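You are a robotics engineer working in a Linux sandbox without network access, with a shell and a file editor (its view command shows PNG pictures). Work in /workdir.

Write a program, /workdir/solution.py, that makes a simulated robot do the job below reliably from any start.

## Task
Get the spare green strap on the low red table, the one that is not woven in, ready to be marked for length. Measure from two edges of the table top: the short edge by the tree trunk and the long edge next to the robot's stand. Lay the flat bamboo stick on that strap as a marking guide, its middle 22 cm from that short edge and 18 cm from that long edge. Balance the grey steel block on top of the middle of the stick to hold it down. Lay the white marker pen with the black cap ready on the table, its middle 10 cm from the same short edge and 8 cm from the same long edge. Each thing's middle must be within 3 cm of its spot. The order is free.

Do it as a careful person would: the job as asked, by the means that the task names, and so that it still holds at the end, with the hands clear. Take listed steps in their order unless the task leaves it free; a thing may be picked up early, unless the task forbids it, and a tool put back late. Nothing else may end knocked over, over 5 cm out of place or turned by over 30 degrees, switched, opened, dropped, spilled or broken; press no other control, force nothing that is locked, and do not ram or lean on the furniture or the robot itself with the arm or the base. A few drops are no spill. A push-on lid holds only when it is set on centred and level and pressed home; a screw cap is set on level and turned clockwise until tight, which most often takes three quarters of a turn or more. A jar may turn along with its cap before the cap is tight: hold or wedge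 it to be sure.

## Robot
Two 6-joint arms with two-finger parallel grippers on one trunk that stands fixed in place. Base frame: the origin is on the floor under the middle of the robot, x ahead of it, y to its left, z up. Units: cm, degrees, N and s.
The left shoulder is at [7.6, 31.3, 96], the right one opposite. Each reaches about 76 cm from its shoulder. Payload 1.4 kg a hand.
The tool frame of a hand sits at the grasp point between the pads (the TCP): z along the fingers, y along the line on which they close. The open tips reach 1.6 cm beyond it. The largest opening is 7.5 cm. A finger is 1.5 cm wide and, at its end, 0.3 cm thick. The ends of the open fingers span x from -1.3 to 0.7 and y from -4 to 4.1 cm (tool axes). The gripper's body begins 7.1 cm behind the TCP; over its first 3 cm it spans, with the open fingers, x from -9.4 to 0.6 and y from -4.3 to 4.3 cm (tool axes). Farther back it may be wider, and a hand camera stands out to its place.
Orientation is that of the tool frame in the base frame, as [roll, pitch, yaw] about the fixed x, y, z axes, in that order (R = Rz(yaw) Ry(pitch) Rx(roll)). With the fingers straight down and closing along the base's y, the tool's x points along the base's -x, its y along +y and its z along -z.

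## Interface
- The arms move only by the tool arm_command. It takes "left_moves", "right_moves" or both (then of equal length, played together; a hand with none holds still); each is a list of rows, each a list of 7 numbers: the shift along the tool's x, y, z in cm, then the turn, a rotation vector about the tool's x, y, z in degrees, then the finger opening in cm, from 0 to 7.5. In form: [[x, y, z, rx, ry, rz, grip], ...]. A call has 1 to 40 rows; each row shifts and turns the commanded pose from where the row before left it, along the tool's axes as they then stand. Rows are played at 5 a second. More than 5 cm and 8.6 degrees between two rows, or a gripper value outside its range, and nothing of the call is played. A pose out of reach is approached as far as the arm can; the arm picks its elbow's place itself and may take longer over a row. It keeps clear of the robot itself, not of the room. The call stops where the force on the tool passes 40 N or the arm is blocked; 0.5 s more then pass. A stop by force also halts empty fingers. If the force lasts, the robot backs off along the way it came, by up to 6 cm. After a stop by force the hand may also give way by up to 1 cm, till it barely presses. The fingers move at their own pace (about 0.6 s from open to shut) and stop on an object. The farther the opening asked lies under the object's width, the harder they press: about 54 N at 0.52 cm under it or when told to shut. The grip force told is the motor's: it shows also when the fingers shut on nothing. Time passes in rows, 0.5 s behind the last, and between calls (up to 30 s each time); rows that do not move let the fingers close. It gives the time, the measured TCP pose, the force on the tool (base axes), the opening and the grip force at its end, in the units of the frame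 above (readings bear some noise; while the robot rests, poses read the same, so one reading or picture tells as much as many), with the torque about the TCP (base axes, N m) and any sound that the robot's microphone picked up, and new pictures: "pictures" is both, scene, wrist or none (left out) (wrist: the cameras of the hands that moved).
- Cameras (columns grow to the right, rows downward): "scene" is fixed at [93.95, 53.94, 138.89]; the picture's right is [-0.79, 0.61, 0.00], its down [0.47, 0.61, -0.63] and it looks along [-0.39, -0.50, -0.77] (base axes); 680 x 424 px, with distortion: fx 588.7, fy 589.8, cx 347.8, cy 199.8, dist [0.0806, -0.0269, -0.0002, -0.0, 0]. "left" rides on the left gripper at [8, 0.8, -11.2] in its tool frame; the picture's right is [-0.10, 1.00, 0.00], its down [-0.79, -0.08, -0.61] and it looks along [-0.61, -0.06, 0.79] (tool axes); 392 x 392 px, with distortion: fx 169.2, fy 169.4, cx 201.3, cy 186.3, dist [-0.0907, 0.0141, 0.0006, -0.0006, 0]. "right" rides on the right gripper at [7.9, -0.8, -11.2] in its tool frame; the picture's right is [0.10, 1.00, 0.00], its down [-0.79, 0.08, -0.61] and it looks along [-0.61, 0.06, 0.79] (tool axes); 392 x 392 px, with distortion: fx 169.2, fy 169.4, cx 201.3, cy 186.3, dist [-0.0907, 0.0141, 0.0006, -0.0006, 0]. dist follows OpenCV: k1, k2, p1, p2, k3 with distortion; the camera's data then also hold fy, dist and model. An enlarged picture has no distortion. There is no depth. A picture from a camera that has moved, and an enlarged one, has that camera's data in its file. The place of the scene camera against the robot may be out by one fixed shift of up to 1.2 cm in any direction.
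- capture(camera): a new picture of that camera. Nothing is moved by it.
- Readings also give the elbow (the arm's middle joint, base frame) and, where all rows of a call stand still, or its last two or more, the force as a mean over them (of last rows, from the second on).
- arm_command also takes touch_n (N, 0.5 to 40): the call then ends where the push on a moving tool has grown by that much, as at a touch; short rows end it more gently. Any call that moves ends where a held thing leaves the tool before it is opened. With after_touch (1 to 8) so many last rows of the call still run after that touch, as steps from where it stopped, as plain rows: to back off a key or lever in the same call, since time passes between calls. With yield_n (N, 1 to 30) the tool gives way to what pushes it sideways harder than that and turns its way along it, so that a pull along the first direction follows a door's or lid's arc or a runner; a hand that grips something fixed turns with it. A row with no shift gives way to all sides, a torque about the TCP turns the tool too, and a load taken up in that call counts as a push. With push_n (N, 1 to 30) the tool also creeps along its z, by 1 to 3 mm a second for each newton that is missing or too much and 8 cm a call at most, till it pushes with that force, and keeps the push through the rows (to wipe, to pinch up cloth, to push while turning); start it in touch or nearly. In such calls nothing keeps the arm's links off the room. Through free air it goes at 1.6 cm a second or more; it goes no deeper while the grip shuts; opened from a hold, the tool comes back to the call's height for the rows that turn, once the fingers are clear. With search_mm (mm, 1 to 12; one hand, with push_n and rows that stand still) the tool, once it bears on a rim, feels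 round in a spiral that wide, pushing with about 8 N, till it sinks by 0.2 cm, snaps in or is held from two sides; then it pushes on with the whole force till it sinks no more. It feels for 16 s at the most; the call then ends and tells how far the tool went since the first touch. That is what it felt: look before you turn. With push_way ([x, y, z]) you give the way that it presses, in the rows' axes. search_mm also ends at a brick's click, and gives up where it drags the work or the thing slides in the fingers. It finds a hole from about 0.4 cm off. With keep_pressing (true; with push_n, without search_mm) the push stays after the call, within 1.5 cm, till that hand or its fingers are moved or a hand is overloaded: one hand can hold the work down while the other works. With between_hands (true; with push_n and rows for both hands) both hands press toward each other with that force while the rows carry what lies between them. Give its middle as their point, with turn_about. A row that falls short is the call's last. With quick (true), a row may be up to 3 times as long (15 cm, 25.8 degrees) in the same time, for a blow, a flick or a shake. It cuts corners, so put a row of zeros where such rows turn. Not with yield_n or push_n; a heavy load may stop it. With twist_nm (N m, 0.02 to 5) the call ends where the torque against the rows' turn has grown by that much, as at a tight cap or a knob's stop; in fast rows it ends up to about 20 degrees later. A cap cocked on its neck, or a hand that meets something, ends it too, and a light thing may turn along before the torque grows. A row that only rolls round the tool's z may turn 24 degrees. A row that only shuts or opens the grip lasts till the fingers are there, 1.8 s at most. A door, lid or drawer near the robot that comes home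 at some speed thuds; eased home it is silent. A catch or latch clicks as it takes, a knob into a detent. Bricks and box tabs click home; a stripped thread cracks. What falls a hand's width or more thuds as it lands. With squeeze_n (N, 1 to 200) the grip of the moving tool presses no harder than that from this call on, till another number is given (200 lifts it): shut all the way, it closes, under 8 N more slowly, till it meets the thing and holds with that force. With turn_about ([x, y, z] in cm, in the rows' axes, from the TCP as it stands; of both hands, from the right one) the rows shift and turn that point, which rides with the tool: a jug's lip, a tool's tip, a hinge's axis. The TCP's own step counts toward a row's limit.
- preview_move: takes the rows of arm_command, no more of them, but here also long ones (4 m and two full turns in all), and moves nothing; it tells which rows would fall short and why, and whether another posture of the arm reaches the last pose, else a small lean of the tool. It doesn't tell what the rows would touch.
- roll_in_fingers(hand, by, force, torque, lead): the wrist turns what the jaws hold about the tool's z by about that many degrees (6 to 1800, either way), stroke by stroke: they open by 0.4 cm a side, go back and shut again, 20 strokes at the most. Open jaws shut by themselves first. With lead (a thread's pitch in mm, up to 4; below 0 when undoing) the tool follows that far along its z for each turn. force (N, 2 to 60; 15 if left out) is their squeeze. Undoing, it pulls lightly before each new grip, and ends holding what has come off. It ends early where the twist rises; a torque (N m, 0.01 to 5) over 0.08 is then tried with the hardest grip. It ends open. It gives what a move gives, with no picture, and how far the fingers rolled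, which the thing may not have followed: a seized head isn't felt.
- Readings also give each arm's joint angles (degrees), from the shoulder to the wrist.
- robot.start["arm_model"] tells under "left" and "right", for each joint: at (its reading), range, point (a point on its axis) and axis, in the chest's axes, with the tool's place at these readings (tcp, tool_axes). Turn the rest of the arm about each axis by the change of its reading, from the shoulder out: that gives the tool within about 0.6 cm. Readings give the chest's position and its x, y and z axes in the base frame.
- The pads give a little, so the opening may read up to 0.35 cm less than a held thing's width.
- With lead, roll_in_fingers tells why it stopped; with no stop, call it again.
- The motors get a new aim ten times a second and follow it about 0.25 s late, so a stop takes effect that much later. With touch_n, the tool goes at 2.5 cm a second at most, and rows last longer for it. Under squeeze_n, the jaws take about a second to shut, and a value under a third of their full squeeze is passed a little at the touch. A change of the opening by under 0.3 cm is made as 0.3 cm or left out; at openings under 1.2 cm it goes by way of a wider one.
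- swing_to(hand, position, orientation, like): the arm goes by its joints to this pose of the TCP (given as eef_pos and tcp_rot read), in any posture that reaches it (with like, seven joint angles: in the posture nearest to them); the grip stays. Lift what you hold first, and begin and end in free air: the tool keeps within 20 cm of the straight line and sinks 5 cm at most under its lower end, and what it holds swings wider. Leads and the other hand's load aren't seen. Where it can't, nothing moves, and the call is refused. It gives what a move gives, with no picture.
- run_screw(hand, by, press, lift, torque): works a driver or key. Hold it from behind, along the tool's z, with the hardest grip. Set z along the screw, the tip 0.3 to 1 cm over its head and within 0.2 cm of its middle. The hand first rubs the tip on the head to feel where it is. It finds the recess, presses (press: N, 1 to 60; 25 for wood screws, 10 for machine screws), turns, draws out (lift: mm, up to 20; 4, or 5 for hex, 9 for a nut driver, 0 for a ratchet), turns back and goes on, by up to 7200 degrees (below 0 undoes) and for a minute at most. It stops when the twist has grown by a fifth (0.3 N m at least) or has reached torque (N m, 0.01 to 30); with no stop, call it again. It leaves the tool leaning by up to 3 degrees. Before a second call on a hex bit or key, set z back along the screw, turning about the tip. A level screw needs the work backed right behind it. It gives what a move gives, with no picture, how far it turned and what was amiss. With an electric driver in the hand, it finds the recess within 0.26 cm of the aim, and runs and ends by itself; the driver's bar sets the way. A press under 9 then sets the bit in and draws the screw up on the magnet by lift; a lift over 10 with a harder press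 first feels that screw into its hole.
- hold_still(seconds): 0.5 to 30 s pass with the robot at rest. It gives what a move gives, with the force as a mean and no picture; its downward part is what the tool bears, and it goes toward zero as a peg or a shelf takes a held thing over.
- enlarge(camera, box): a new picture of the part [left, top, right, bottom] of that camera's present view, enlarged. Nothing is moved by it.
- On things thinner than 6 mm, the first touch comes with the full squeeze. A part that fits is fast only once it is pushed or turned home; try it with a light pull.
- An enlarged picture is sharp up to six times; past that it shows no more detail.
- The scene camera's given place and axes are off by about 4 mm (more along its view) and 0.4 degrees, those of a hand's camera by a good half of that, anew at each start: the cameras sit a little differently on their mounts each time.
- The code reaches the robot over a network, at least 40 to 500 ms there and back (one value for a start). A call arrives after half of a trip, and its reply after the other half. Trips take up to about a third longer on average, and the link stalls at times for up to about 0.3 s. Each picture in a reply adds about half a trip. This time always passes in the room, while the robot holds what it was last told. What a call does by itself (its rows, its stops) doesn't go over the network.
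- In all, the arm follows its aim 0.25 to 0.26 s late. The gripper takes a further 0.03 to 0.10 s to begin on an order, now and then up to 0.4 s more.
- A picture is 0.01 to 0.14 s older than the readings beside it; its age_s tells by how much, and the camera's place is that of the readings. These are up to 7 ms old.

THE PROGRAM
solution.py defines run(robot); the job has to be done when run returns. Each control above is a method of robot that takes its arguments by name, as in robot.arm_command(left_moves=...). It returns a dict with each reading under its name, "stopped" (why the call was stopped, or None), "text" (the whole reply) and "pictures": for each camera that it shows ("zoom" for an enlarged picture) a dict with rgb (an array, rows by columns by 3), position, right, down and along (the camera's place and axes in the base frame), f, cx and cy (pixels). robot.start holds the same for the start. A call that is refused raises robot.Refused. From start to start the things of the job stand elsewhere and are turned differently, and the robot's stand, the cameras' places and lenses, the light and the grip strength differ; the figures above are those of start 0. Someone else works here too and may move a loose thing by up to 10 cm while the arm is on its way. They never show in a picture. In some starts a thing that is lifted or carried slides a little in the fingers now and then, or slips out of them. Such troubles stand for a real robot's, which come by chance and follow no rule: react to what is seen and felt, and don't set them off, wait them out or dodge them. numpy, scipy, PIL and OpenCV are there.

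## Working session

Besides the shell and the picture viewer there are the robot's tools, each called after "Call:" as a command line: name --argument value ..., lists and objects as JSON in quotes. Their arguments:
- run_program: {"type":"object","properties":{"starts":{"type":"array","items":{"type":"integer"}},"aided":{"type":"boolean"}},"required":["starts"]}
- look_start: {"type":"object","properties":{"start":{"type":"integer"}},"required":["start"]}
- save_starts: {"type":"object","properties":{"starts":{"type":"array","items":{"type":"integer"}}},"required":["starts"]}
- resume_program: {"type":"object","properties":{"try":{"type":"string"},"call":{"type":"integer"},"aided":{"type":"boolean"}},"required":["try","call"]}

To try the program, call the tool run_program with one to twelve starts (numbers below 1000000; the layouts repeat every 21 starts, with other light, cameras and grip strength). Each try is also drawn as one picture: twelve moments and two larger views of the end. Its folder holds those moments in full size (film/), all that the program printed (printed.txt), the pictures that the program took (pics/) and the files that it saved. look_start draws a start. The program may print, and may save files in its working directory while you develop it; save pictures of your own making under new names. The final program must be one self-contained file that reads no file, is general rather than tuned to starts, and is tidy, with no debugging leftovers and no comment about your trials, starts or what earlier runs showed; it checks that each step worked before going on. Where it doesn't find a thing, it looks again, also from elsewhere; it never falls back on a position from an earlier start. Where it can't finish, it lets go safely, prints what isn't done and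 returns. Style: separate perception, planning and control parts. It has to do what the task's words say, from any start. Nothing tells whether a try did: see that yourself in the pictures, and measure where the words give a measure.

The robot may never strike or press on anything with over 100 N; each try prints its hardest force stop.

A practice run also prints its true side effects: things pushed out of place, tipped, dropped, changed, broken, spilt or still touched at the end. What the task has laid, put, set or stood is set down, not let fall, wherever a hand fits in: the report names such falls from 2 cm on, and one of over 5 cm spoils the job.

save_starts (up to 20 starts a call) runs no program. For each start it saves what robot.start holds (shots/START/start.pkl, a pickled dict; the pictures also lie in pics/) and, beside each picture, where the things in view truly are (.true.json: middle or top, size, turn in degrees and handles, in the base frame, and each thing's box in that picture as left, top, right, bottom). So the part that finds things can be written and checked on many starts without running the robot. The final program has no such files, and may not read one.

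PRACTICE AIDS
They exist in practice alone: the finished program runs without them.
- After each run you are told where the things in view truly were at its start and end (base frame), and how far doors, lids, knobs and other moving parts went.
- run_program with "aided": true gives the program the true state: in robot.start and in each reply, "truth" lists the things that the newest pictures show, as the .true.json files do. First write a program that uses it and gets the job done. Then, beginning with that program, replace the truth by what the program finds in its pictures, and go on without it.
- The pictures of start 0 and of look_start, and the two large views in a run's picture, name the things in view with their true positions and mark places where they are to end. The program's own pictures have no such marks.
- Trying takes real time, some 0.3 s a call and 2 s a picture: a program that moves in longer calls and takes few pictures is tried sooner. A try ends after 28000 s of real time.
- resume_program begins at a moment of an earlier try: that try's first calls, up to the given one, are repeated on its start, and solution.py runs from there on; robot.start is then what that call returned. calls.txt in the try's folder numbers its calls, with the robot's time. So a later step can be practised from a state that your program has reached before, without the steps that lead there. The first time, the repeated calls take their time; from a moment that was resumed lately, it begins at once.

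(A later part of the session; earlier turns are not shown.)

```bash
cd /workdir; cat > dev/brief.sh <<'E'
#!/bin/bash
# brief.sh run pattern : chosen lines of the log, each with the truth behind it
awk '/TRUE/{sub(/^ +TRUE/," =>"); print prev $0; prev=""; next} {if(prev!="")print prev; prev=$0} END{print prev}' /workdir/runs/$1/out.txt | sed 's/^truth //' | grep -E "$2" | cut -c1-${3:-230}
E
for r in 010_start13 010_start14 010_start25; do echo $r; dev/brief.sh $r '^(held block|support|down block|touched|down stick)' | sed -E 's/ p\(.*//' ; done
```

```text
010_start13
held block(-4.58,1.50 y31.1 f1.44) 0.88 block(-4.82,1.78 y31.1 f1.50) => s(-14.0,28.9 y182 f-0.05 t0) b(-4.6,1.3 y31 f1.95 t5)
held block(-4.33,-0.26 y28.4 f1.83) 0.74 block(-4.20,-0.22 y28.4 f1.73) => s(-14.0,28.9 y182 f-0.05 t0) b(-3.9,-0.2 y28 f2.15 t1)
down block(-6.42,-0.87 y29.5 f-0.05) block(-4.00,0.00 y30.0 f0.00) => s(-14.0,28.9 y182 f-0.05 t0) b(-6.1,-1.0 y30 f0.65 t3)
touched 0.35 => s(-14.0,28.9 y-178 f-0.05 t0) b(-6.2,-0.9 y30 f-0.05 t0)
down stick(-3.43,9.72 y21.0 f-0.55) stick(-3.98,9.45 y21.0 f0.10) => s(-4.2,9.6 y-160 f0.05 t0) b(-6.2,-0.9 y30 f-0.05 t0)
held block(-3.79,7.93 y22.0 f3.33) 0.73 block(-3.64,8.52 y22.0 f3.23) => s(-4.2,9.6 y-160 f0.05 t0) b(-2.9,8.5 y21 f3.15 t3)
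support stick(-4.62,9.31 y20.2 f0.10) 1.00
held block(-4.50,9.26 y19.4 f3.31) 0.76 block(-4.32,9.24 y19.4 f3.29) => s(-4.2,9.6 y-160 f0.05 t0) b(-3.7,9.8 y19 f3.15 t1)
support stick(-4.58,9.30 y20.2 f0.10) 1.00
down block(-4.53,9.23 y20.1 f0.97) block(-4.58,9.30 y20.2 f0.80) => s(-4.2,9.6 y-160 f0.05 t0) b(-4.0,9.9 y20 f0.75 t0)
010_start14
held block(-12.77,17.64 y59.7 f3.35) 0.92 block(-12.81,17.06 y59.7 f3.87) => s(7.2,26.7 y182 f-0.05 t0) b(-12.5,17.7 y-120 f3.55 t4)
held block(-14.02,18.48 y59.4 f1.67) 0.94 block(-14.35,17.95 y59.4 f2.18) => s(7.2,26.7 y182 f-0.05 t0) b(-14.0,18.4 y-120 f1.85 t2)
down block(-13.75,17.83 y60.2 f0.31) block(-14.00,18.00 y60.0 f0.00) => s(7.2,26.7 y182 f-0.05 t0) b(-13.2,18.6 y-120 f0.05 t1)
touched 0.63 => s(7.2,26.7 y182 f-0.05 t0) b(-13.2,18.6 y-120 f-0.05 t0)
down stick(-3.83,9.36 y21.0 f-0.29) stick(-4.02,9.55 y21.0 f0.10) => s(-4.3,9.2 y-161 f0.15 t0) b(-13.2,18.6 y-120 f-0.05 t0)
touched 0.25 => s(-4.0,9.3 y-160 f0.05 t2) b(-13.2,18.6 y-120 f-0.05 t0)
down stick(-2.99,8.67 y28.4 f0.20) stick(-3.44,8.47 y28.5 f0.10) => s(-3.1,8.5 y-154 f0.15 t2) b(-13.2,18.6 y-120 f-0.05 t0)
held block(-3.80,9.09 y27.9 f3.26) 0.84 block(-3.88,9.13 y27.9 f3.43) => s(-3.1,8.5 y-154 f0.15 t0) b(-3.3,9.2 y-152 f3.35 t2)
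support stick(-3.28,8.50 y25.9 f0.10) 1.00
held block(-3.24,8.01 y25.3 f2.52) 0.85 block(-3.48,7.92 y25.3 f2.73) => s(-3.1,8.5 y-154 f0.15 t0) b(-2.9,8.0 y-155 f2.65 t1)
support stick(-3.32,8.54 y25.9 f0.10) 0.96
down block(-3.15,8.62 y26.0 f1.17) block(-3.32,8.54 y25.9 f0.80) => s(-3.2,8.5 y-153 f0.05 t0) b(-2.2,8.5 y-155 f0.95 t2)
010_start25
touched 0.46 => s(-8.1,27.5 y182 f-0.05 t0) b(-18.5,14.8 y92 f-0.05 t0)
down stick(-11.69,17.82 y-90.0 f-0.47) stick(-12.00,18.00 y90.0 f0.00) => s(-11.7,18.7 y90 f0.05 t0) b(-18.5,14.8 y92 f-0.05 t0)
touched 0.98 => s(-11.7,18.7 y90 f-0.05 t0) b(-18.5,14.8 y92 f-0.05 t0)
touched 0.22 => s(-11.7,18.7 y90 f-0.05 t0) b(-18.5,14.8 y92 f-0.05 t0)
down stick(-3.50,9.79 y21.2 f-0.31) stick(-3.98,9.45 y21.0 f0.10) => s(-3.5,9.9 y20 f0.35 t2) b(-18.5,14.8 y92 f-0.05 t0)
touched -0.05 => s(-3.5,9.9 y20 f0.15 t2) b(-18.5,14.8 y92 f-0.05 t0)
down stick(-3.90,10.63 y19.7 f-0.06) stick(-4.26,10.23 y19.5 f0.10) => s(-3.7,11.0 y19 f0.15 t1) b(-18.5,14.8 y92 f-0.05 t0)
touched -0.01 => s(-3.7,11.0 y19 f0.05 t3) b(-18.5,14.8 y92 f-0.05 t0)
down stick(-3.63,9.80 y26.0 f-0.03) stick(-4.00,9.50 y26.0 f0.10) => s(-3.4,10.1 y26 f0.15 t0) b(-18.5,14.8 y92 f-0.05 t0)
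held block(-3.02,9.72 y27.8 f2.71) 0.96 block(-3.41,9.77 y27.9 f3.04) => s(-3.4,10.1 y25 f0.15 t3) b(-2.9,10.1 y28 f2.85 t3)
support stick(-3.42,9.69 y25.5 f0.10) 0.79
held block(-3.52,9.13 y24.2 f2.02) 1.01 block(-3.77,9.00 y24.3 f2.35) => s(-3.4,10.1 y25 f0.15 t3) b(-3.1,9.5 y24 f2.05 t1)
support stick(-3.55,9.82 y25.6 f0.10) 1.00
down block(-3.61,9.88 y25.8 f0.74) block(-3.55,9.82 y25.6 f0.80) => s(-3.6,10.1 y26 f0.05 t0) b(-2.7,10.2 y25 f0.75 t0)
```

```bash
cd /workdir/dev; ls; cat build.sh; wc -l p*.py devtail.py; cat p6_arm.py
```

```text
all.py
brief.sh
build.sh
col.py
devtail.py
exp1.py
exp2.py
kin.py
kin0.py
lib.py
m0.png
m12.png
m18.png
m6.png
mont.py
mont2.py
ortho.py
p1_head.py
p2_view.bak
p2_view.py
p3_hand.py
p4_things.bak
p4_things.py
p5_plan.bak
p5_plan.py
p6_arm.bak
p6_arm.py
p7_job.bak
p7_job.py
reg.pkl
sol.py
straps.npy
summ.py
t1.py
t_col.py
t_det.py
t_plan.py
t_ramp.py
t_reg.py
t_shape.py
t_stick.py
t_stiff.py
t_stiff2.py
t_surv.py
t_table.py
t_vis.py
w.png
w_006_start14.png
w_006_start29.png
w_006_start3.png
#!/bin/bash
# build.sh dev | final
cd /workdir/dev
cat p1_head.py p2_view.py p3_hand.py p4_things.py p5_plan.py p6_arm.py p7_job.py > all.py
cat all.py > sol.py; printf '\n\ndef trace(*a):\n    if VERBOSE: print(*a)\nVERBOSE=False\n' >> sol.py
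if [ "$1" = final ]; then grep -v '^ *trace(' all.py > ../solution.py
elif [ "$1" = dev ]; then cat all.py devtail.py > ../solution.py; fi
  127 p1_head.py
  244 p2_view.py
   55 p3_hand.py
  180 p4_things.py
  286 p5_plan.py
  184 p6_arm.py
  188 p7_job.py
   47 devtail.py
 1311 total


# ------------------------------------------------------------------ control

STIFFNESS = (80.0, 74.0, 1.0, 80.0, 10.0, 10.0, 10.0)        # of the joints, N m a radian
WIDE_OPEN = 7.5


class Interrupted(Exception):
    """A step did not go as planned; the table has to be looked at anew."""


class Stuck(Exception):
    """The job cannot go on."""


def read_pose(reply, hand):
    return pose(Rotation.from_euler("xyz", reply[hand + "_tcp_rot"], degrees=True).as_matrix(), reply[hand + "_eef_pos"])


class Arm:
    """One arm, steered in true stances over the table.

    The motors are told aim plus boost, where boost makes up for the sag under a load.
    The reading trails the aim.  error is the truth less the reading, as last seen by the hand's camera."""

    def __init__(self, robot, hand):
        self.robot, self.hand = robot, hand
        self.reply = robot.start
        self.mount = np.linalg.inv(read_pose(robot.start, hand)) @ camera_pose(robot.start["pictures"][hand])
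        self.table = np.eye(4)
        self.aim = self.reading
        self.boost, self.error = np.zeros(6), np.zeros(6)
        self.weight = self.held_width = 0.0
        self.opening = WIDE_OPEN
        self.located = self.astray = False

    def refer_to(self, table):
        self.aim = pose_stance(np.linalg.inv(table) @ self.table @ stance_pose(self.aim))
        self.table = table

    @property
    def reading(self):
        return pose_stance(np.linalg.inv(self.table) @ read_pose(self.reply, self.hand))

    @property
    def stance(self):
        return self.reading + self.error

    @property
    def lag(self):
        return self.reading - self.aim

    @property
    def width(self):
        return self.reply[self.hand + "_grip_width"]

    def needed_boost(self):
        """The change of aim that bends each joint's spring just enough to bear the weight in the hand."""
        start = self.robot.start
        model = start["arm_model"][self.hand]
        tool = read_pose(self.reply, self.hand)
        link, bends = pose(np.array(start["chest axes"]).T, start["chest position"]), []
        for axis, point, at, angle, stiffness in zip(model["axis"], model["point"], model["at"],
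                                                     self.reply[self.hand + "_joint angles"], STIFFNESS):
            axis, point = link[:3, :3] @ axis, apply(link, point)
            torque = self.weight * np.cross(axis, tool[:3, 3] - point)[2] / 100
            bends.append((np.r_[0, 0, 0, axis * np.degrees(torque / stiffness)], point))
            link = nudged(link, np.r_[0, 0, 0, axis * (angle - at)], point)
        for bend, point in reversed(bends):
            tool = nudged(tool, bend, point)
        return pose_stance(np.linalg.inv(self.table) @ tool) - self.reading

    def send(self, aims, opening=None, speed=3.0, rest=0, **options):
        """Lead the aim through these stances, starting and ending gently; speed is in cm a row."""
        boost = self.needed_boost()
        knots = np.array([self.aim + self.boost, *(within_reach(self.table, self.hand, aim + boost) for aim in aims)])
        self.aim, self.boost = knots[-1] - boost, boost
        self.opening = self.opening if opening is None else opening
        rows = [[*step, float(self.opening)] for step in tool_steps(knots, speed) + [[0.0] * 6] * rest]
        for first in range(0, len(rows), 40):
            self.reply = self.robot.arm_command(**{self.hand + "_moves": rows[first:first + 40]}, **options)
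            short = any("out of reach" in key for key in self.reply)
            trace("send", self, short)
            slipped = self.width < 0.6 * self.held_width
            if slipped or self.reply["stopped"]:
                self.aim, self.boost, self.weight, self.astray = self.reading, np.zeros(6), 0.0, True
                self.held_width *= not slipped
                raise Interrupted("the load has slipped out of the fingers" if slipped else self.reply["stopped"])
            if short:
                self.aim, self.astray = self.reading if np.linalg.norm(self.lag[:3]) > 1.6 else self.aim, True
                return

    def go(self, *stances, opening=None, speed=3.0):
        """Travel through true stances, as near as the soft joints come unaided."""
        self.send([stance - self.error for stance in stances], opening, speed)

    def restate_aim(self):
        """After a call that ended early the motors' aim is not known exactly: set it anew, in free air."""
        if self.astray:
            self.astray = False
            tool = self.table @ stance_pose(self.aim)
            self.reply = self.robot.swing_to(
                hand=self.hand, position=tool[:3, 3].tolist(), like=list(self.reply[self.hand + "_joint angles"]),
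                orientation=Rotation.from_matrix(tool[:3, :3]).as_euler("xyz", degrees=True).tolist())
            trace("send", self, "RESTATED")

    def shift(self, change, opening=None, speed=1.5):
        self.send([self.aim + change], opening, speed)

    def approach(self, stance, opening=None, speed=1.5):
        """Move the aim by what the tool lacks of the stance, which makes up for friction."""
        self.shift(stance - self.stance, opening, speed)

    def creep(self, stance, rise):
        """A small step up or down that also draws the tool sideways to the stance."""
        self.approach(np.r_[stance[:2], self.stance[2] + rise, stance[3:]])

    def feel_down(self, stance, slack):
        """Sink at the stance till the tool stops following its aim, more slowly while it is off by over slack."""
        free = self.lag[2]
        for _ in range(30):
            before = self.stance
            if self.lag[2] > free + 0.5 or before[2] < stance[2] - 1.5:
                break
            self.creep(stance, -0.3 if abs((stance - before)[:2] @ direction(stance[3] + 90)) < slack else -0.12)
            if self.stance[2] < before[2] - 0.15:
                free = max(free, self.lag[2])
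        self.weight = 0.0
        self.send([self.reading], speed=1.2)

    def back_off(self, stance, height):
        """Rise just clear of what the tool has touched."""
        floor = self.stance[2]
        for _ in range(10):
            if self.stance[2] < floor + height:
                self.creep(stance, 0.35 if self.lag[2] > -0.2 and self.stance[2] < floor + 0.03 else 0.15)

    def rise(self, height, speed=1.5):
        """Go straight up after coming down.  The aim first crosses the band in which friction holds the joints."""
        lag = self.lag
        across = self.aim + 2 * lag * min(1.0, 1.2 / (np.linalg.norm(lag[:3]) + 1e-6)) * (lag[2] > 0)
        self.send([across, across + height * UP], speed=speed)

    def pinch(self, squeeze, widths, weight):
        """Shut the fingers and take up the weight; False if they hold nothing of such a width."""
        self.send([self.aim], 0.0, rest=6, squeeze_n=squeeze)
        if widths[0] < self.width < widths[1]:
            self.held_width, self.weight = self.width, weight
        return self.held_width > 0

    def release(self, clearance):
        """Open the fingers by so much on each side."""
        self.held_width = 0.0
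        self.send([self.aim], min(max(self.width, 2.0) + 2 * clearance, WIDE_OPEN), rest=4)

    def look(self, landmarks=None, things=()):
        """The hand camera's view of the table top, and whether the camera could be located in it.

        Where it could, the error is renewed.  The things are those that may hide the landmarks."""
        view = View(self.robot.capture(camera=self.hand)["pictures"][self.hand])
        read = pose_stance(np.linalg.inv(self.table) @ view.pose @ np.linalg.inv(self.mount))
        tool = stance_pose(read + self.error)
        view.pose = tool @ self.mount
        view = view.without([apply(tool, part) for part in hand_parts(self.width)])
        spread = np.array([0.8, 0.8, 0.6, 2.0, 2.0, 2.0] if self.located else [1.3, 1.3, 1.3, 3.5, 3.5, 3.5])
        camera, quality = settle_view(view.without([thing.corners(0.2) for thing in things]), landmarks, tool[:3, 3], spread)
        if quality > LEAST_FIT:
            view.pose, self.located = camera, True
            self.error = pose_stance(camera @ np.linalg.inv(self.mount)) - read
        trace("look", self, quality, view)
        return view.over_table(), quality > LEAST_FIT


def tool_steps(knots, speed):
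    """Shifts and turns, each in the tool's axes, that lead smoothly through the stances."""
    legs = np.diff(knots, axis=0)
    length = np.r_[0, np.cumsum(np.maximum(np.linalg.norm(legs[:, :3], axis=1) / speed,
                                           np.abs(legs[:, 3:]).sum(axis=1) / min(2.4 * speed, 7.5)) + 1e-6)]
    count = int(np.ceil(length[-1])) + (2 if length[-1] > 1 else 0)
    pace = np.cumsum(np.minimum(np.minimum(np.arange(1, count + 1), np.arange(count, 0, -1)), 2))
    stances = np.array([np.interp(np.r_[0, pace] * length[-1] / pace[-1], length, part) for part in knots.T]).T
    steps = [np.linalg.inv(stance_pose(before)) @ stance_pose(after) for before, after in zip(stances, stances[1:])]
    return [[*step[:3, 3].tolist(), *turn_vector(step[:3, :3]).tolist()] for step in steps]
```

```bash
cd /workdir/dev; cat p7_job.py; cat devtail.py; cat brief.sh
```

```text
# ------------------------------------------------------------------ the job

PARKED = {"left": (30.0, 35.0, 78.0), "right": (30.0, -35.0, 78.0)}         # in the base frame
LOOKOUTS = [{"left": (-15, 19, 23, 0, 10, 0), "right": (-15, -15, 23, 0, 10, 0)},
            {"left": (-12, 24, 18, -30, 10, 0), "right": (-12, -22, 18, 30, 10, 0)},
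            {"left": (-19, 8, 26, 15, 0, 0), "right": (-19, -20, 26, 0, 0, 0)}]
WEIGHT = {"stick": 0.0, "block": 9.2, "pen": 0.0}
SQUEEZE = {"stick": 30.0, "block": 200.0, "pen": 30.0}
HELD_WIDTH = {"stick": (1.3, 2.6), "block": (3.4, 4.5), "pen": (1.2, 2.3)}
CARRY_SPEED = {"stick": 2.0, "block": 1.4, "pen": 2.0}
MOST_MOVES, FUSSY_MOVES = 20, 10
TASKS = {"stick": "the bamboo stick does not lie at its spot on the spare strap",
         "block": "the steel block is not balanced on the stick", "pen": "the marker pen does not lie at its spot"}


class Job:
    """Looks the table over, makes the move that is most needed, and so on till nothing is left to do."""

    def __init__(self, robot):
        self.robot = robot
        self.arms = {hand: Arm(robot, hand) for hand in HANDS}
        self.table = self.layout = self.load = None
        self.close_views, self.failed = [], []
        self.undone = list(TASKS)

    def work(self):
        self.locate_table()
        for count in range(MOST_MOVES + 1):
            try:
                self.survey()
                self.undone = undone(self.layout, strict=count < FUSSY_MOVES)
                trace("layout", self.layout, self.undone)
                if not self.undone or count == MOST_MOVES:
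                    return
                self.perform(self.choose_move())
            except (Interrupted, self.robot.Refused) as reason:
                print(f"Looking again: {reason}")
                trace("interrupted", reason)

    def locate_table(self):
        table, quality = find_table(self.robot.start["pictures"]["scene"])
        for _ in range(2):
            if quality < LEAST_FIT:
                for arm in self.arms.values():
                    self.park(arm)
                table, quality = find_table(self.robot.capture(camera="scene")["pictures"]["scene"])
        if quality < LEAST_FIT / 2:
            raise Stuck("the red table is not to be seen")
        self.table = table
        for arm in self.arms.values():
            arm.refer_to(table)

    def park(self, arm):
        arm.go(np.r_[apply(np.linalg.inv(arm.table), PARKED[arm.hand]), 0.0, 10.0, 0.0])

    def survey(self):
        """Look the table over with both hands' cameras, from further lookouts if something is not seen."""
        views, self.close_views, found = self.close_views, [], "table"
        for lookouts in LOOKOUTS:
            for arm in sorted(self.arms.values(), key=lambda arm: abs(arm.stance[1])):
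                arm.go(np.array(lookouts[arm.hand], float), opening=WIDE_OPEN)
                arm.restate_aim()
            views += [view for view, located in (arm.look() for arm in self.arms.values()) if located]
            found = read_layout(views, self.layout) if views else found
            if isinstance(found, Layout):
                self.layout = found
                return
        raise Stuck(f"the {found} is not to be seen")

    def choose_move(self):
        planner = Planner(self.table, self.layout.straps, {hand: arm.error for hand, arm in self.arms.items()}, self.failed)
        for name in self.undone:
            if name != "block" or "stick" not in self.undone:
                move = next_move(planner, self.layout, name)
                trace("move", move)
                if move:
                    return move
        raise Stuck("what is left to move is out of reach")

    def perform(self, move):
        arm = self.arms[move.hand]
        for other in self.arms.values():
            if other is not arm:
                self.park(other)
        try:
            self.take(arm, move)
            origin = self.load
            if not self.bring(arm, move.goal, move.give.heading):
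                self.bring(arm, origin.thing, origin.stance[3])
                raise Interrupted("the stick is not where it was")
        except Interrupted:
            self.failed.append(move)
            raise
        finally:
            self.let_go(arm)

    def look(self, arm):
        things = self.layout.others(self.load.thing.name) + [self.load.at(arm.stance)] if self.load else self.layout.others()
        return arm.look(self.layout.landmarks, things)

    def take(self, arm, move):
        """Come down on the thing, looking at it twice on the way, and pinch it."""
        thing, name = move.thing, move.thing.name
        stance = move.take.stance(thing)
        arm.go(stance + 13.0 * UP, stance + 5.5 * UP)
        for height in (SIZE[name][2] + 1.2, 0.9):
            view, located = self.look(arm)
            thing = find_again(view, thing)
            if thing is None:
                self.close_views = [view] if located else []
                raise Interrupted(f"the {name} is not where it was")
            stance = move.take.stance(thing)
            arm.approach(stance + height * UP, OPENING[name])
        if name == "stick":
            arm.feel_down(stance, slack=1.0)
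            trace("truth", "touched", arm.stance[2] - stance[2])
            arm.back_off(stance, 0.12)
        else:
            arm.approach(stance)
        trace("truth", "before grip", thing)
        if arm.stance[2] > stance[2] + 1.1:
            raise Interrupted(f"the fingers did not get down beside the {name}")
        if not arm.pinch(SQUEEZE[name], HELD_WIDTH[name], WEIGHT[name]):
            raise Interrupted(f"the fingers did not shut on the {name}")
        stance = arm.stance
        ahead = direction(stance[3])
        self.load = Load(Thing(name, stance[:2] + ahead * ((thing.xy - stance[:2]) @ ahead), stance[3], thing.foot), stance)
        arm.shift(np.zeros(6), speed=1.2)
        trace("truth", "gripped", self.load.at(arm.stance))

    def bring(self, arm, goal, heading):
        """Carry the load to the goal and set it down; False if the stick that it is to lie on is not there."""
        name = goal.name
        start = np.r_[arm.stance[:4], self.load.stance[4:]]
        route = carry_route(self.table, arm.hand, self.load, start, self.load.stance_for(goal, heading), self.layout.others(name))
        arm.rise(max(route[0][2] - start[2] - 1.0, 0.0))
        for stance in route:
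            arm.go(stance, speed=CARRY_SPEED[name])
        stacking = name == "block" and lies_on(goal, self.layout.stick)
        for height in (1.9, 1.0):
            view = self.look(arm)[0]
            expected = self.load.at(arm.stance)
            held, quality = fit_thing(view, expected, yaw_spread=0.3, foot_spread=0.5)
            trace("truth", "held", held, quality, expected)
            if quality > LEAST_FIT:
                self.load = self.load.nudged(np.clip(expected.local(held.xy)[1], -0.5, 0.5))
            if stacking:
                stick, quality = fit_thing(view.without([expected.corners(0.2), held.corners(0.2)]), self.layout.stick, yaw_spread=1.0)
                trace("support", stick, quality)
                if quality > LEAST_FIT:
                    goal = replace(goal, xy=stick.xy, yaw=stick.yaw)
                elif height > 1.5:
                    return False
            stance = self.load.stance_for(goal, heading)
            arm.approach(stance + height * UP)
        arm.feel_down(stance, slack=0.15 if goal.foot > 0.05 else 0.6)
        trace("truth", "down", self.load.at(arm.stance), goal)
        self.load = None
        arm.release(1.7)
        trace("truth", "opened")
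        return True

    def let_go(self, arm):
        """Set down what is still held, right where it is, open the fingers and rise."""
        load, self.load = self.load, None
        try:
            if load and arm.held_width:
                arm.feel_down(arm.stance - load.at(arm.stance).foot * UP, slack=1.0)
        finally:
            if arm.opening == 0.0:
                arm.release(0.7)
            arm.rise(2.0)
            arm.shift(9.0 * UP, speed=2.5)
            trace("truth", "risen")


def run(robot):
    job = Job(robot)
    try:
        job.work()
    except (Stuck, Interrupted, robot.Refused) as reason:
        print(f"Stopped: {reason}")
    for name in job.undone:
        print(f"Not done: {TASKS[name]}.")
    if not job.undone:
        print("Done: the stick lies on the spare strap, the block is balanced on it and the pen lies ready.")


# ---- development only
import pickle as _pickle
np.set_printoptions(precision=2, suppress=True, linewidth=250)
_out = open('out.txt', 'w'); _log = []; _G = {}
_NAMES = {'stick': 'bamboo packing stick', 'block': 'steel weight', 'pen': 'marker pen'}
def _fmt(a):
    if isinstance(a, Thing): return f"{a.name}({a.xy[0]:.2f},{a.xy[1]:.2f} y{a.yaw:.1f} f{a.foot:.2f})"
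    if isinstance(a, (float, np.floating)): return f"{a:.2f}"
    if isinstance(a, tuple): return "[" + " ".join(map(_fmt, a)) + "]"
    if isinstance(a, Layout): return " ".join(map(_fmt, (a.stick, a.block, a.pen, a.strap)))
    if isinstance(a, Grip): return f"h{a.heading:.0f} o{a.offset:.1f} t{a.tilt:.0f} l{a.lean:.0f}"
    if isinstance(a, Move): return f"{a.hand} {_fmt(a.thing)} {_fmt(a.take)} -> {_fmt(a.goal)} {_fmt(a.give)} cost {a.cost:.1f}"
    return str(a)
def _truth():
    robot = _G['robot']
    if 'truth' not in robot.start: return ''
    tt = [t for t in robot.start['truth'] if t['name'] == 'red table top'][0]
    Fi = np.linalg.inv(pose(turn([0, 0, tt['yaw'] - 90]), tt['top'])); o = []
    for t in robot.capture(camera='scene')['truth']:
        for k, n in _NAMES.items():
            if t['name'] == n:
                c = apply(Fi, t['centre']); o.append(f"{k[0]}({c[0]:.1f},{c[1]:.1f} y{t['yaw']+2:.0f} f{c[2]-SIZE[k][2]/2:.2f} t{t['tilt']})")
        if 'spare' in t['name']:
            c = apply(Fi, t['corners'])[:, :2]; a, b = c[np.argmin(c[:, 0])], c[np.argmax(c[:, 0])]
            o.append(f"strap({a[0]:.1f},{a[1]:.1f} {b[0]:.1f},{b[1]:.1f})")
    return '\n      TRUE ' + ' '.join(o)
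def trace(tag, *a):
    if tag == 'send':
        arm, short = a; r = arm.reply; _G['t'] = r['time_s']
        line = f"  send {arm.hand[0]} {arm.stance} lag {arm.reading - arm.aim} w{arm.width:.2f} F{np.round(r[arm.hand + '_ft_force'])}" + (f" SHORT {short}" if short else "") + (f" STOP {r['stopped'][:150]}" if r['stopped'] else "")
        _log.append(('send', arm.hand, arm.aim + arm.boost, arm.weight, arm.table, {k: v for k, v in r.items() if k.startswith(arm.hand)}))
    elif tag == 'look':
        arm, q, v = a; _G['n'] = _G.get('n', 0) + 1
        line = f"  look#{_G['n']} {arm.hand[0]} q{q:.2f} err {arm.error}"
        _log.append(('look', arm.hand, _G['n'], dict(rgb=v.rgb, focal=v.focal, centre=v.centre, lens=v.lens, pose=v.pose, clear=v.clear), arm.stance, arm.width))
    else:
        line = f"{tag} " + " ".join(map(_fmt, a))
        if tag == 'layout': line = f"[{_G.get('t', 0):.0f}s] " + line; _log.append(('layout', {k: (vars(v) if not isinstance(v, np.ndarray) else v.astype(np.float16)) for k, v in vars(a[0]).items()}))
        if tag in ('truth', 'layout'): line += _truth()
    print(line, file=_out, flush=True)
_run = run
def run(robot):
    _G['robot'] = robot
    try: _run(robot)
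    finally: _pickle.dump(_log, open('log.pkl', 'wb'))
#!/bin/bash
# brief.sh run pattern : chosen lines of the log, each with the truth behind it
awk '/TRUE/{sub(/^ +TRUE/," =>"); print prev $0; prev=""; next} {if(prev!="")print prev; prev=$0} END{print prev}' /workdir/runs/$1/out.txt | sed 's/^truth //' | grep -E "$2" | cut -c1-${3:-230}
```

```bash
cd /workdir/dev; cat p1_head.py; cat p5_plan.py
```

```text
"""Lay the bamboo stick on the spare strap, balance the steel block on it, lay the pen ready.

Lengths are in cm, angles in degrees.  Nearly everything is worked out in the table's frame:
its origin is the middle of the top, x leads across it away from the robot's stand, y along it
toward the tree trunk (the left end, seen from the stand), z up.
"""
from copy import copy
from dataclasses import dataclass, replace

import cv2
import numpy as np
from scipy import ndimage
from scipy.spatial.transform import Rotation

HANDS = ("left", "right")
TOP = np.array([44.0, 63.0])        # the table top, across and along
CORNER_RADIUS = 3.3
SKIRT_DEPTH = 4.5
SIZE = {"stick": (18.0, 2.2, 0.7), "block": (12.0, 4.0, 2.5), "pen": (13.5, 1.8, 1.8),
        "strap": (36.0, 1.5, 0.1)}  # of the spare strap, the stretch round the stick's spot


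def spot(from_short_edge, from_long_edge):
    return np.array([from_long_edge - TOP[0] / 2, TOP[1] / 2 - from_short_edge])


STICK_SPOT = spot(22.0, 18.0)
PEN_SPOT = spot(10.0, 8.0)


# ------------------------------------------------------------------ geometry

def pose(rotation=np.eye(3), position=(0.0, 0.0, 0.0)):
    matrix = np.eye(4)
    matrix[:3, :3], matrix[:3, 3] = rotation, position
    return matrix


def turn(vector):
    return Rotation.from_rotvec(vector, degrees=True).as_matrix()


def turn_vector(rotation):
    return Rotation.from_matrix(rotation).as_rotvec(degrees=True)


def apply(matrix, points):
    return np.asarray(points, float) @ matrix[:3, :3].T + matrix[:3, 3]


def nudged(matrix, change, pivot=None):
    """The pose shifted by change[:3] and turned by change[3:] about the pivot (its own origin)."""
    pivot = matrix[:3, 3] if pivot is None else pivot
    rotation = turn(change[3:])
    return pose(rotation, pivot - rotation @ pivot + change[:3]) @ matrix


def difference(target, origin):
    """The change that nudges origin into target."""
    return np.r_[target[:3, 3] - origin[:3, 3], turn_vector(target[:3, :3] @ origin[:3, :3].T)]


def direction(yaw):
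    return np.array([np.cos(np.radians(yaw)), np.sin(np.radians(yaw))])


def bearing(vector):
    return np.degrees(np.arctan2(vector[1], vector[0]))


def wrap(angle, period=360.0):
    return (angle + period / 2) % period - period / 2


def at_height(xy, z):
    xy = np.asarray(xy, float)
    return np.concatenate([xy, np.broadcast_to(z, xy.shape[:-1])[..., None]], axis=-1)


def box_corners(xs, ys, zs):
    return np.array([[x, y, z] for x in xs for y in ys for z in zs], float)


def inside_table(xy):
    """How far points lie inside the edges of the table top."""
    return np.min(TOP / 2 - np.abs(np.asarray(xy)[..., :2]), axis=-1)


@dataclass(frozen=True)
class Thing:
    """A thing that lies flat.  Its yaw leads along it, for the pen toward the cap."""
    name: str
    xy: np.ndarray
    yaw: float
    foot: float = 0.0

    @property
    def frame(self):
        return pose(turn([0, 0, self.yaw]), [*self.xy, self.foot])

    @property
    def top(self):
        return self.foot + SIZE[self.name][2]

    def corners(self, margin=0.0):
        length, width, height = SIZE[self.name]
        sides = np.array([-1.0, 1.0])
        return apply(self.frame, box_corners(sides * (length / 2 + margin), sides * (width / 2 + margin), (0, height)))

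    def local(self, xy):
        """Points as (along, across) from the thing's middle."""
        along = direction(self.yaw)
        return (np.asarray(xy)[..., :2] - self.xy) @ np.array([along, [-along[1], along[0]]]).T

    def distance(self, xy):
        """How far points lie outside the thing's footprint (below 0 inside)."""
        beyond = np.abs(self.local(xy)) - np.array(SIZE[self.name][:2]) / 2
        return np.linalg.norm(np.maximum(beyond, 0), axis=-1) + np.minimum(beyond.max(axis=-1), 0)

    def rim(self):
        length, width, _ = SIZE[self.name]
        points = [[x, y, 0] for x in np.linspace(-length / 2, length / 2, 13) for y in (-width / 2, 0, width / 2)]
        return apply(self.frame, points)[:, :2]

    def gap(self, other):
        return min(self.distance(other.rim()).min(), other.distance(self.rim()).min())


# ------------------------------------------------------------------ planning
#
# A stance is a pose of the tool as (x, y, z, heading, tilt, lean): fingers down and closing across
# the heading, then tilted toward the heading, then leaned to its left.

YAW_AXIS = {"left": np.array([6.0, 30.0]), "right": np.array([6.0, -30.0])}
SHOULDER = np.array([2.0, 96.0])                # out from the yaw axis, and its height
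ARM_LENGTH, WRIST_LINK, ROLL_RANGE = 51.6, 7.4, 108.0
WRIST_IN_TOOL = np.array([-4.4, 0.0, -16.63])
FINGERS_DOWN = np.diag([-1.0, 1.0, -1.0])
UP = np.array([0, 0, 1.0, 0, 0, 0])

TIP_HEIGHT = {"stick": 0.0, "block": 0.6, "pen": 0.3}       # of the fingertips over a thing's foot
OPENING = {"stick": 5.0, "block": 7.0, "pen": 4.6}
OFFSETS = {"stick": np.arange(-6.0, 6.1, 1.5), "block": np.array([-1.5, 0.0, 1.5]), "pen": np.arange(-4.5, 4.6, 1.5)}
OFFSET_COST = {"stick": 0.025, "block": 0.8, "pen": 0.06}
LEANS = {"stick": (0.0,), "block": (0.0, -8.0, 8.0), "pen": (0.0, -7.0, 7.0, -14.0, 14.0)}
TILTS = np.arange(0.0, 41.0, 5.0)
MOST_TILT = {"stick": 40.0, "block": 30.0, "pen": 40.0}     # a heavy thing held out flat overtaxes the wrist
RELAY_COST = 4.0
CARRY_HEIGHT = 3.0


def stance_turns(stances):
    angles = stances[..., [3, 5, 4]] * [1, 1, -1]
    turns = Rotation.from_euler("ZXY", angles.reshape(-1, 3), degrees=True).as_matrix()
    return turns.reshape(stances.shape[:-1] + (3, 3)) @ FINGERS_DOWN


def stance_pose(stance):
    return pose(stance_turns(stance), stance[:3])


def pose_stance(tool):
    heading, lean, tilt = Rotation.from_matrix(tool[:3, :3] @ FINGERS_DOWN).as_euler("ZXY", degrees=True)
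    return np.r_[tool[:3, 3], heading, -tilt, lean]


def posture(table, hand, stances):
    """The cm left till the arm is stretched, and the wrist's roll."""
    axes = table[:3, :3] @ stance_turns(stances)
    wrist = apply(table, stances[..., :3]) + axes @ WRIST_IN_TOOL
    out = wrist[..., :2] - YAW_AXIS[hand]
    radius = np.linalg.norm(out, axis=-1)
    outward, upward = np.einsum("...i,...ij->...j", out / radius[..., None], axes[..., :2, :]), axes[..., 2, :]
    pitch = np.arctan2(outward[..., 2], -upward[..., 2])
    span = np.hypot(radius - WRIST_LINK * np.sin(pitch) - SHOULDER[0], wrist[..., 2] + WRIST_LINK * np.cos(pitch) - SHOULDER[1])
    hinge = outward * np.cos(pitch)[..., None] + upward * np.sin(pitch)[..., None]
    return ARM_LENGTH - span, np.degrees(np.arctan2(hinge[..., 1], -hinge[..., 0]))


def spare_reach(table, hand, stances):
    """The cm left till the arm is stretched; below 0 also where the wrist cannot roll so far."""
    spare, roll = posture(table, hand, stances)
    return np.where(np.abs(roll) < ROLL_RANGE, spare, -1.0)


def within_reach(table, hand, stance):
    """The stance, drawn in toward the shoulder as far as the arm needs."""
    inward = apply(np.linalg.inv(table), at_height(YAW_AXIS[hand], 0.0)) - stance[:3]
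    lack = max(0.1 - posture(table, hand, stance)[0], 0.0)
    return stance + 1.25 * lack * np.r_[direction(bearing(inward)), 0, 0, 0, 0]


def grip_stances(name, xy, foot, heading, offset, tilt, lean):
    """The stances that pinch a thing at an offset along the heading from its middle (all broadcast)."""
    heading, offset, tilt, lean = np.broadcast_arrays(heading, offset, tilt, lean)
    h, t, l = np.radians([heading, tilt, lean])
    ahead, left = offset - 0.7 * np.sin(t), -0.7 * np.sin(l)
    z = foot + TIP_HEIGHT[name] + 1.6 * np.cos(t) + 0.5 * np.sin(t) + np.abs(np.sin(l)) * SIZE[name][1] / 2
    parts = (xy[..., 0] + ahead * np.cos(h) - left * np.sin(h), xy[..., 1] + ahead * np.sin(h) + left * np.cos(h), z)
    return np.stack(np.broadcast_arrays(*parts, wrap(heading), tilt, lean), axis=-1)


@dataclass(frozen=True)
class Grip:
    heading: float
    offset: float
    tilt: float
    lean: float

    def stance(self, thing):
        """The stance for this grip on the thing, turned with it if it lies a little differently."""
        heading = self.heading + wrap(thing.yaw - self.heading, 180)
        return grip_stances(thing.name, thing.xy, thing.foot, heading, self.offset, self.tilt, self.lean)


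@dataclass(frozen=True)
class Move:
    """One hand takes a thing with one grip and sets it down, as goal, with the same offset and tilt."""
    hand: str
    thing: Thing
    take: Grip
    goal: Thing
    give: Grip
    cost: float


class Planner:
    """Chooses hands, grips and places, from the table's frame and what lies on it.

    errors tell by how much each hand truly lies off its reading; failed are moves not to be repeated as they were."""

    def __init__(self, table, straps, errors, failed):
        self.table, self.straps, self.errors, self.failed = table, straps, errors, failed

    def grip_costs(self, hand, places, obstacles, leans):
        """Over (place, offset, tilt): the cost of the best grip, with its heading and lean."""
        name = places[0].name
        xy = np.array([place.xy for place in places]).reshape(-1, 1, 1, 1, 1, 2)
        foot, yaw = (np.array([getattr(place, key) for place in places]).reshape(-1, 1, 1, 1, 1) for key in ("foot", "yaw"))
        stances = grip_stances(name, xy, foot, yaw + np.array([[0.0], [180.0]]), OFFSETS[name][:, None, None, None],
                               TILTS[:, None, None], np.array(leans))
        spare = spare_reach(self.table, hand, stances - self.errors[hand])
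        cost = 0.2 * np.maximum(4.5 - spare, 0) ** 2 + 3.0 * np.maximum(1.5 - spare, 0) ** 2 + 0.012 * stances[..., 5] ** 2
        cost = np.where(spare > -0.9, cost, np.inf)
        ahead = np.moveaxis(direction(stances[..., 3]), 0, -1)
        for side in (-1, 1):
            for out in (SIZE[name][1] / 2 + 0.5, OPENING[name] / 2):
                finger = stances[..., :2] + side * out * ahead[..., ::-1] * [-1, 1]
                cost = cost + 0.3 * Plan.at(self.straps, finger)
                for other in obstacles:
                    cost = cost + 1.5 * np.maximum(1.8 - other.distance(finger), 0) ** 2
        behind = stances[..., :2] - 12 * ahead
        cost = cost + 0.05 * np.maximum(np.abs(behind[..., 1]) - TOP[1] / 2, 0)
        for other in obstacles:
            cost = cost + 0.3 * np.maximum(stances[..., 4] - 30, 0) * (other.distance(behind) < 4) * (other.top > 1.5)
        cost = cost.reshape(cost.shape[:3] + (-1,))
        choice = np.argmin(cost, axis=-1)[..., None]
        chosen = np.take_along_axis(stances.reshape(cost.shape + (6,)), choice[..., None], axis=-2)[..., 0, :]
        return cost.min(axis=-1), chosen[..., 3], chosen[..., 5]

    @staticmethod
    def style_costs(name):
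        return OFFSET_COST[name] * OFFSETS[name][:, None] ** 2 + 0.002 * (TILTS - 20) ** 2 + 8.0 * (TILTS > MOST_TILT[name])

    def repeat_costs(self, hand, thing):
        """Over (offset, tilt): the cost of gripping the thing much as in a move that failed there."""
        tried = [move.take for move in self.failed if move.hand == hand and move.thing.name == thing.name
                 and np.linalg.norm(move.thing.xy - thing.xy) < 2.0]
        return sum(0.5 + 1.5 * (np.abs(OFFSETS[thing.name] - grip.offset) < 2)[:, None] * (np.abs(TILTS - grip.tilt) < 8)
                   for grip in tried)

    def best_move(self, thing, goals, goal_costs, obstacles):
        """The cheapest single move of the thing to one of the goals, or None."""
        moves = []
        for hand in HANDS:
            take, take_heading, lean = self.grip_costs(hand, [thing], obstacles, LEANS[thing.name])
            give, give_heading, _ = self.grip_costs(hand, goals, obstacles, (0.0,))
            cost = take + give + self.style_costs(thing.name) + self.repeat_costs(hand, thing) + np.reshape(goal_costs, (-1, 1, 1))
            k, i, j = np.unravel_index(np.argmin(cost), cost.shape)
            if np.isfinite(cost[k, i, j]):
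                offset, tilt = OFFSETS[thing.name][i], TILTS[j]
                moves.append(Move(hand, thing, Grip(take_heading[0, i, j], offset, tilt, lean[0, i, j]),
                                  goals[k], Grip(give_heading[k, i, j], offset, tilt, 0.0), cost[k, i, j]))
        return min(moves, key=lambda move: move.cost, default=None)

    def onward_costs(self, places, goals, goal_costs, obstacles):
        """For each place, the cost of the cheapest single move from there to one of the goals."""
        costs = []
        for hand in HANDS:
            take = self.grip_costs(hand, places, obstacles, (0.0,))[0]
            give = self.grip_costs(hand, goals, obstacles, (0.0,))[0] + np.reshape(goal_costs, (-1, 1, 1))
            costs.append((take + give.min(axis=0) + self.style_costs(places[0].name)).min(axis=(1, 2)))
        return np.min(costs, axis=0)

    def free_places(self, thing, obstacles):
        """Places to rest a thing for a while, well inside the edges and clear of the rest, with their costs."""
        places, costs = [], []
        for x in np.arange(-16.0, 8.0, 2.0):
            for y in np.arange(-26.0, 27.0, 2.0):
                for yaw in np.arange(-75.0, 91.0, 15.0):
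                    place = Thing(thing.name, np.array([x, y]), yaw)
                    rim = place.rim()
                    edge = inside_table(rim).min()
                    gap = min([other.distance(rim).min() for other in obstacles], default=9.0)
                    if edge > 1.5 and gap > 2.0:
                        places.append(place)
                        costs.append(5 * Plan.at(self.straps, rim).mean() + 0.4 * max(4 - edge, 0) + 0.5 * max(4.5 - gap, 0)
                                     + 0.02 * np.linalg.norm(place.xy - thing.xy))
        best = np.argsort(costs)[:700]
        return [places[k] for k in best], np.array(costs)[best]

    def relay(self, thing, goals, goal_costs, obstacles, keep_clear=()):
        """A move to a resting place from which the thing can go on well to one of the goals."""
        places, costs = self.free_places(thing, [*obstacles, *keep_clear])
        if not places:
            return None
        onward = np.minimum(self.onward_costs(places, goals, goal_costs, obstacles), 30.0)
        return self.best_move(thing, places, costs + onward + RELAY_COST, obstacles)

    def bring(self, thing, goals, goal_costs, obstacles, keep_clear=()):
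        """The first move of the cheaper way to a goal: straight there, or by a resting place."""
        direct = self.best_move(thing, goals, goal_costs, obstacles)
        if direct is not None and direct.cost < RELAY_COST + min(goal_costs):
            return direct
        moves = [direct, self.relay(thing, goals, goal_costs, obstacles, keep_clear)]
        return min((move for move in moves if move), key=lambda move: move.cost, default=None)


@dataclass(frozen=True)
class Load:
    """A thing in a hand, as it was when the tool stood at the stance."""
    thing: Thing
    stance: np.ndarray

    def at(self, stance):
        turned = stance[3] - self.stance[3]
        xy = stance[:2] + turn([0, 0, turned])[:2, :2] @ (self.thing.xy - self.stance[:2])
        return Thing(self.thing.name, xy, self.thing.yaw + turned, self.thing.foot + stance[2] - self.stance[2])

    def nudged(self, left):
        """The load, if it sits so much further to the tool's left."""
        return replace(self, thing=replace(self.thing, xy=self.thing.xy + left * direction(self.stance[3] + 90)))

    def stance_for(self, goal, heading):
        """The stance, with about this heading, that holds the thing at the goal."""
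        heading += wrap(goal.yaw - self.thing.yaw - heading + self.stance[3], 180)
        stance = np.r_[self.stance[:3], heading, self.stance[4], 0.0]
        there = self.at(stance)
        return stance + np.r_[goal.xy - there.xy, goal.foot - there.foot, 0, 0, 0]


def carry_route(table, hand, load, start, end, obstacles):
    """Stances from above the start to above the end: low, over the table, round what is high if they can."""
    aside = np.r_[direction(bearing(end - start) + 90), 0, 0, 0, 0]
    count = int(max(np.linalg.norm((end - start)[:2]) / 6.0, abs(end[3] - start[3]) / 20.0)) + 1
    shares, ways = np.linspace(0, 1, 3 * count + 1)[:, None], (0, 0.35, 0.65, 1)
    routes = []
    for swerve in (0.0, -3.0, 3.0, -6.0, 6.0, -9.0, 9.0):
        for turns in (ways, (0, 1, 1, 1), (0, 0, 0, 1)):
            route = start + shares * (end - start) + np.interp(shares, ways, (0, swerve, swerve, 0)) * aside
            route[:, 3] = start[3] + np.interp(shares[:, 0], ways, turns) * (end[3] - start[3])
            carried = [load.at(stance) for stance in route]
            foot = max([CARRY_HEIGHT] + [other.top + 1.8 for other in obstacles for thing in carried
                                         if other.distance(thing.rim()).min() < 1.5])
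            route[:, 2] = load.stance[2] + foot - load.thing.foot
            edge = min(4.0, min(inside_table(thing.xy) for thing in carried))
            short = np.maximum(1.0 - spare_reach(table, hand, route), 0).max()
            routes.append((foot - 0.7 * edge + 2 * short + 0.03 * abs(swerve) + 0.1 * (turns != ways), route[::3]))
    return min(routes, key=lambda entry: entry[0])[1]


def on_the_way(thing, goal):
    """The places that a thing sweeps over on the straight way to its goal."""
    return [Thing(thing.name, thing.xy + share * (goal.xy - thing.xy), thing.yaw + share * wrap(goal.yaw - thing.yaw, 180))
            for share in (0.25, 0.5, 0.75, 1.0)]


def stick_goal(strap):
    """Along the spare strap and on it, as near to the stick's spot as the strap passes."""
    off = strap.xy - STICK_SPOT
    return Thing("stick", STICK_SPOT + off * min(1.0, 2.2 / max(np.linalg.norm(off), 1e-6)), strap.yaw, strap.top)


def undone(layout, strict):
    """The things that do not yet lie as they should.  strict asks for a margin that is worth a second go."""
    stick, block, goal = layout.stick, layout.block, stick_goal(layout.strap)
    weighted = lies_on(block, stick)
    fussy = strict and not weighted
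    laid = (np.linalg.norm(stick.xy - STICK_SPOT) < 2.6 and abs(wrap(stick.yaw - goal.yaw, 180)) < (6 if fussy else 15)
            and np.all(np.abs(goal.local(stick.xy)) < ((1.6, 0.55) if fussy else (2.4, 1.1))))
    balanced = laid and weighted and np.all(np.abs(stick.local(block.xy)) < (2.3, 1.1))
    ready = np.linalg.norm(layout.pen.xy - PEN_SPOT) < (1.7 if strict else 2.5)
    return [name for name, done in (("stick", laid), ("block", balanced), ("pen", ready)) if not done]


def next_move(planner, layout, name):
    """The next move toward getting the named thing in place, or None where none is possible."""
    stick, block, pen = layout.others()
    pen_goals = [Thing("pen", PEN_SPOT, yaw) for yaw in np.arange(0.0, 180.0, 10.0)]
    pen_costs = np.array([0.6 * max(4.0 - inside_table(goal.rim()).min(), 0) for goal in pen_goals])
    laid = stick_goal(layout.strap) if name == "stick" else stick
    block_goals = [Thing("block", laid.xy, laid.yaw, laid.top)]
    if name == "stick":
        if block.gap(laid) < 2.5 or block.gap(stick) < 0.5:
            return planner.relay(block, block_goals, [0.0], [stick, pen], keep_clear=on_the_way(stick, laid))
        if pen.gap(laid) < 2.5 or pen.gap(stick) < 0.3:
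            return planner.relay(pen, pen_goals, pen_costs, [stick, block], keep_clear=[laid])
        return planner.bring(stick, [laid], [0.0], [block, pen])
    if name == "block":
        if pen.gap(block_goals[0]) < 2.0:
            return planner.relay(pen, pen_goals, pen_costs, [stick, block], keep_clear=block_goals)
        return planner.bring(block, block_goals, [0.0], [pen], keep_clear=[stick])
    return planner.bring(pen, pen_goals, pen_costs, [stick, block])
```

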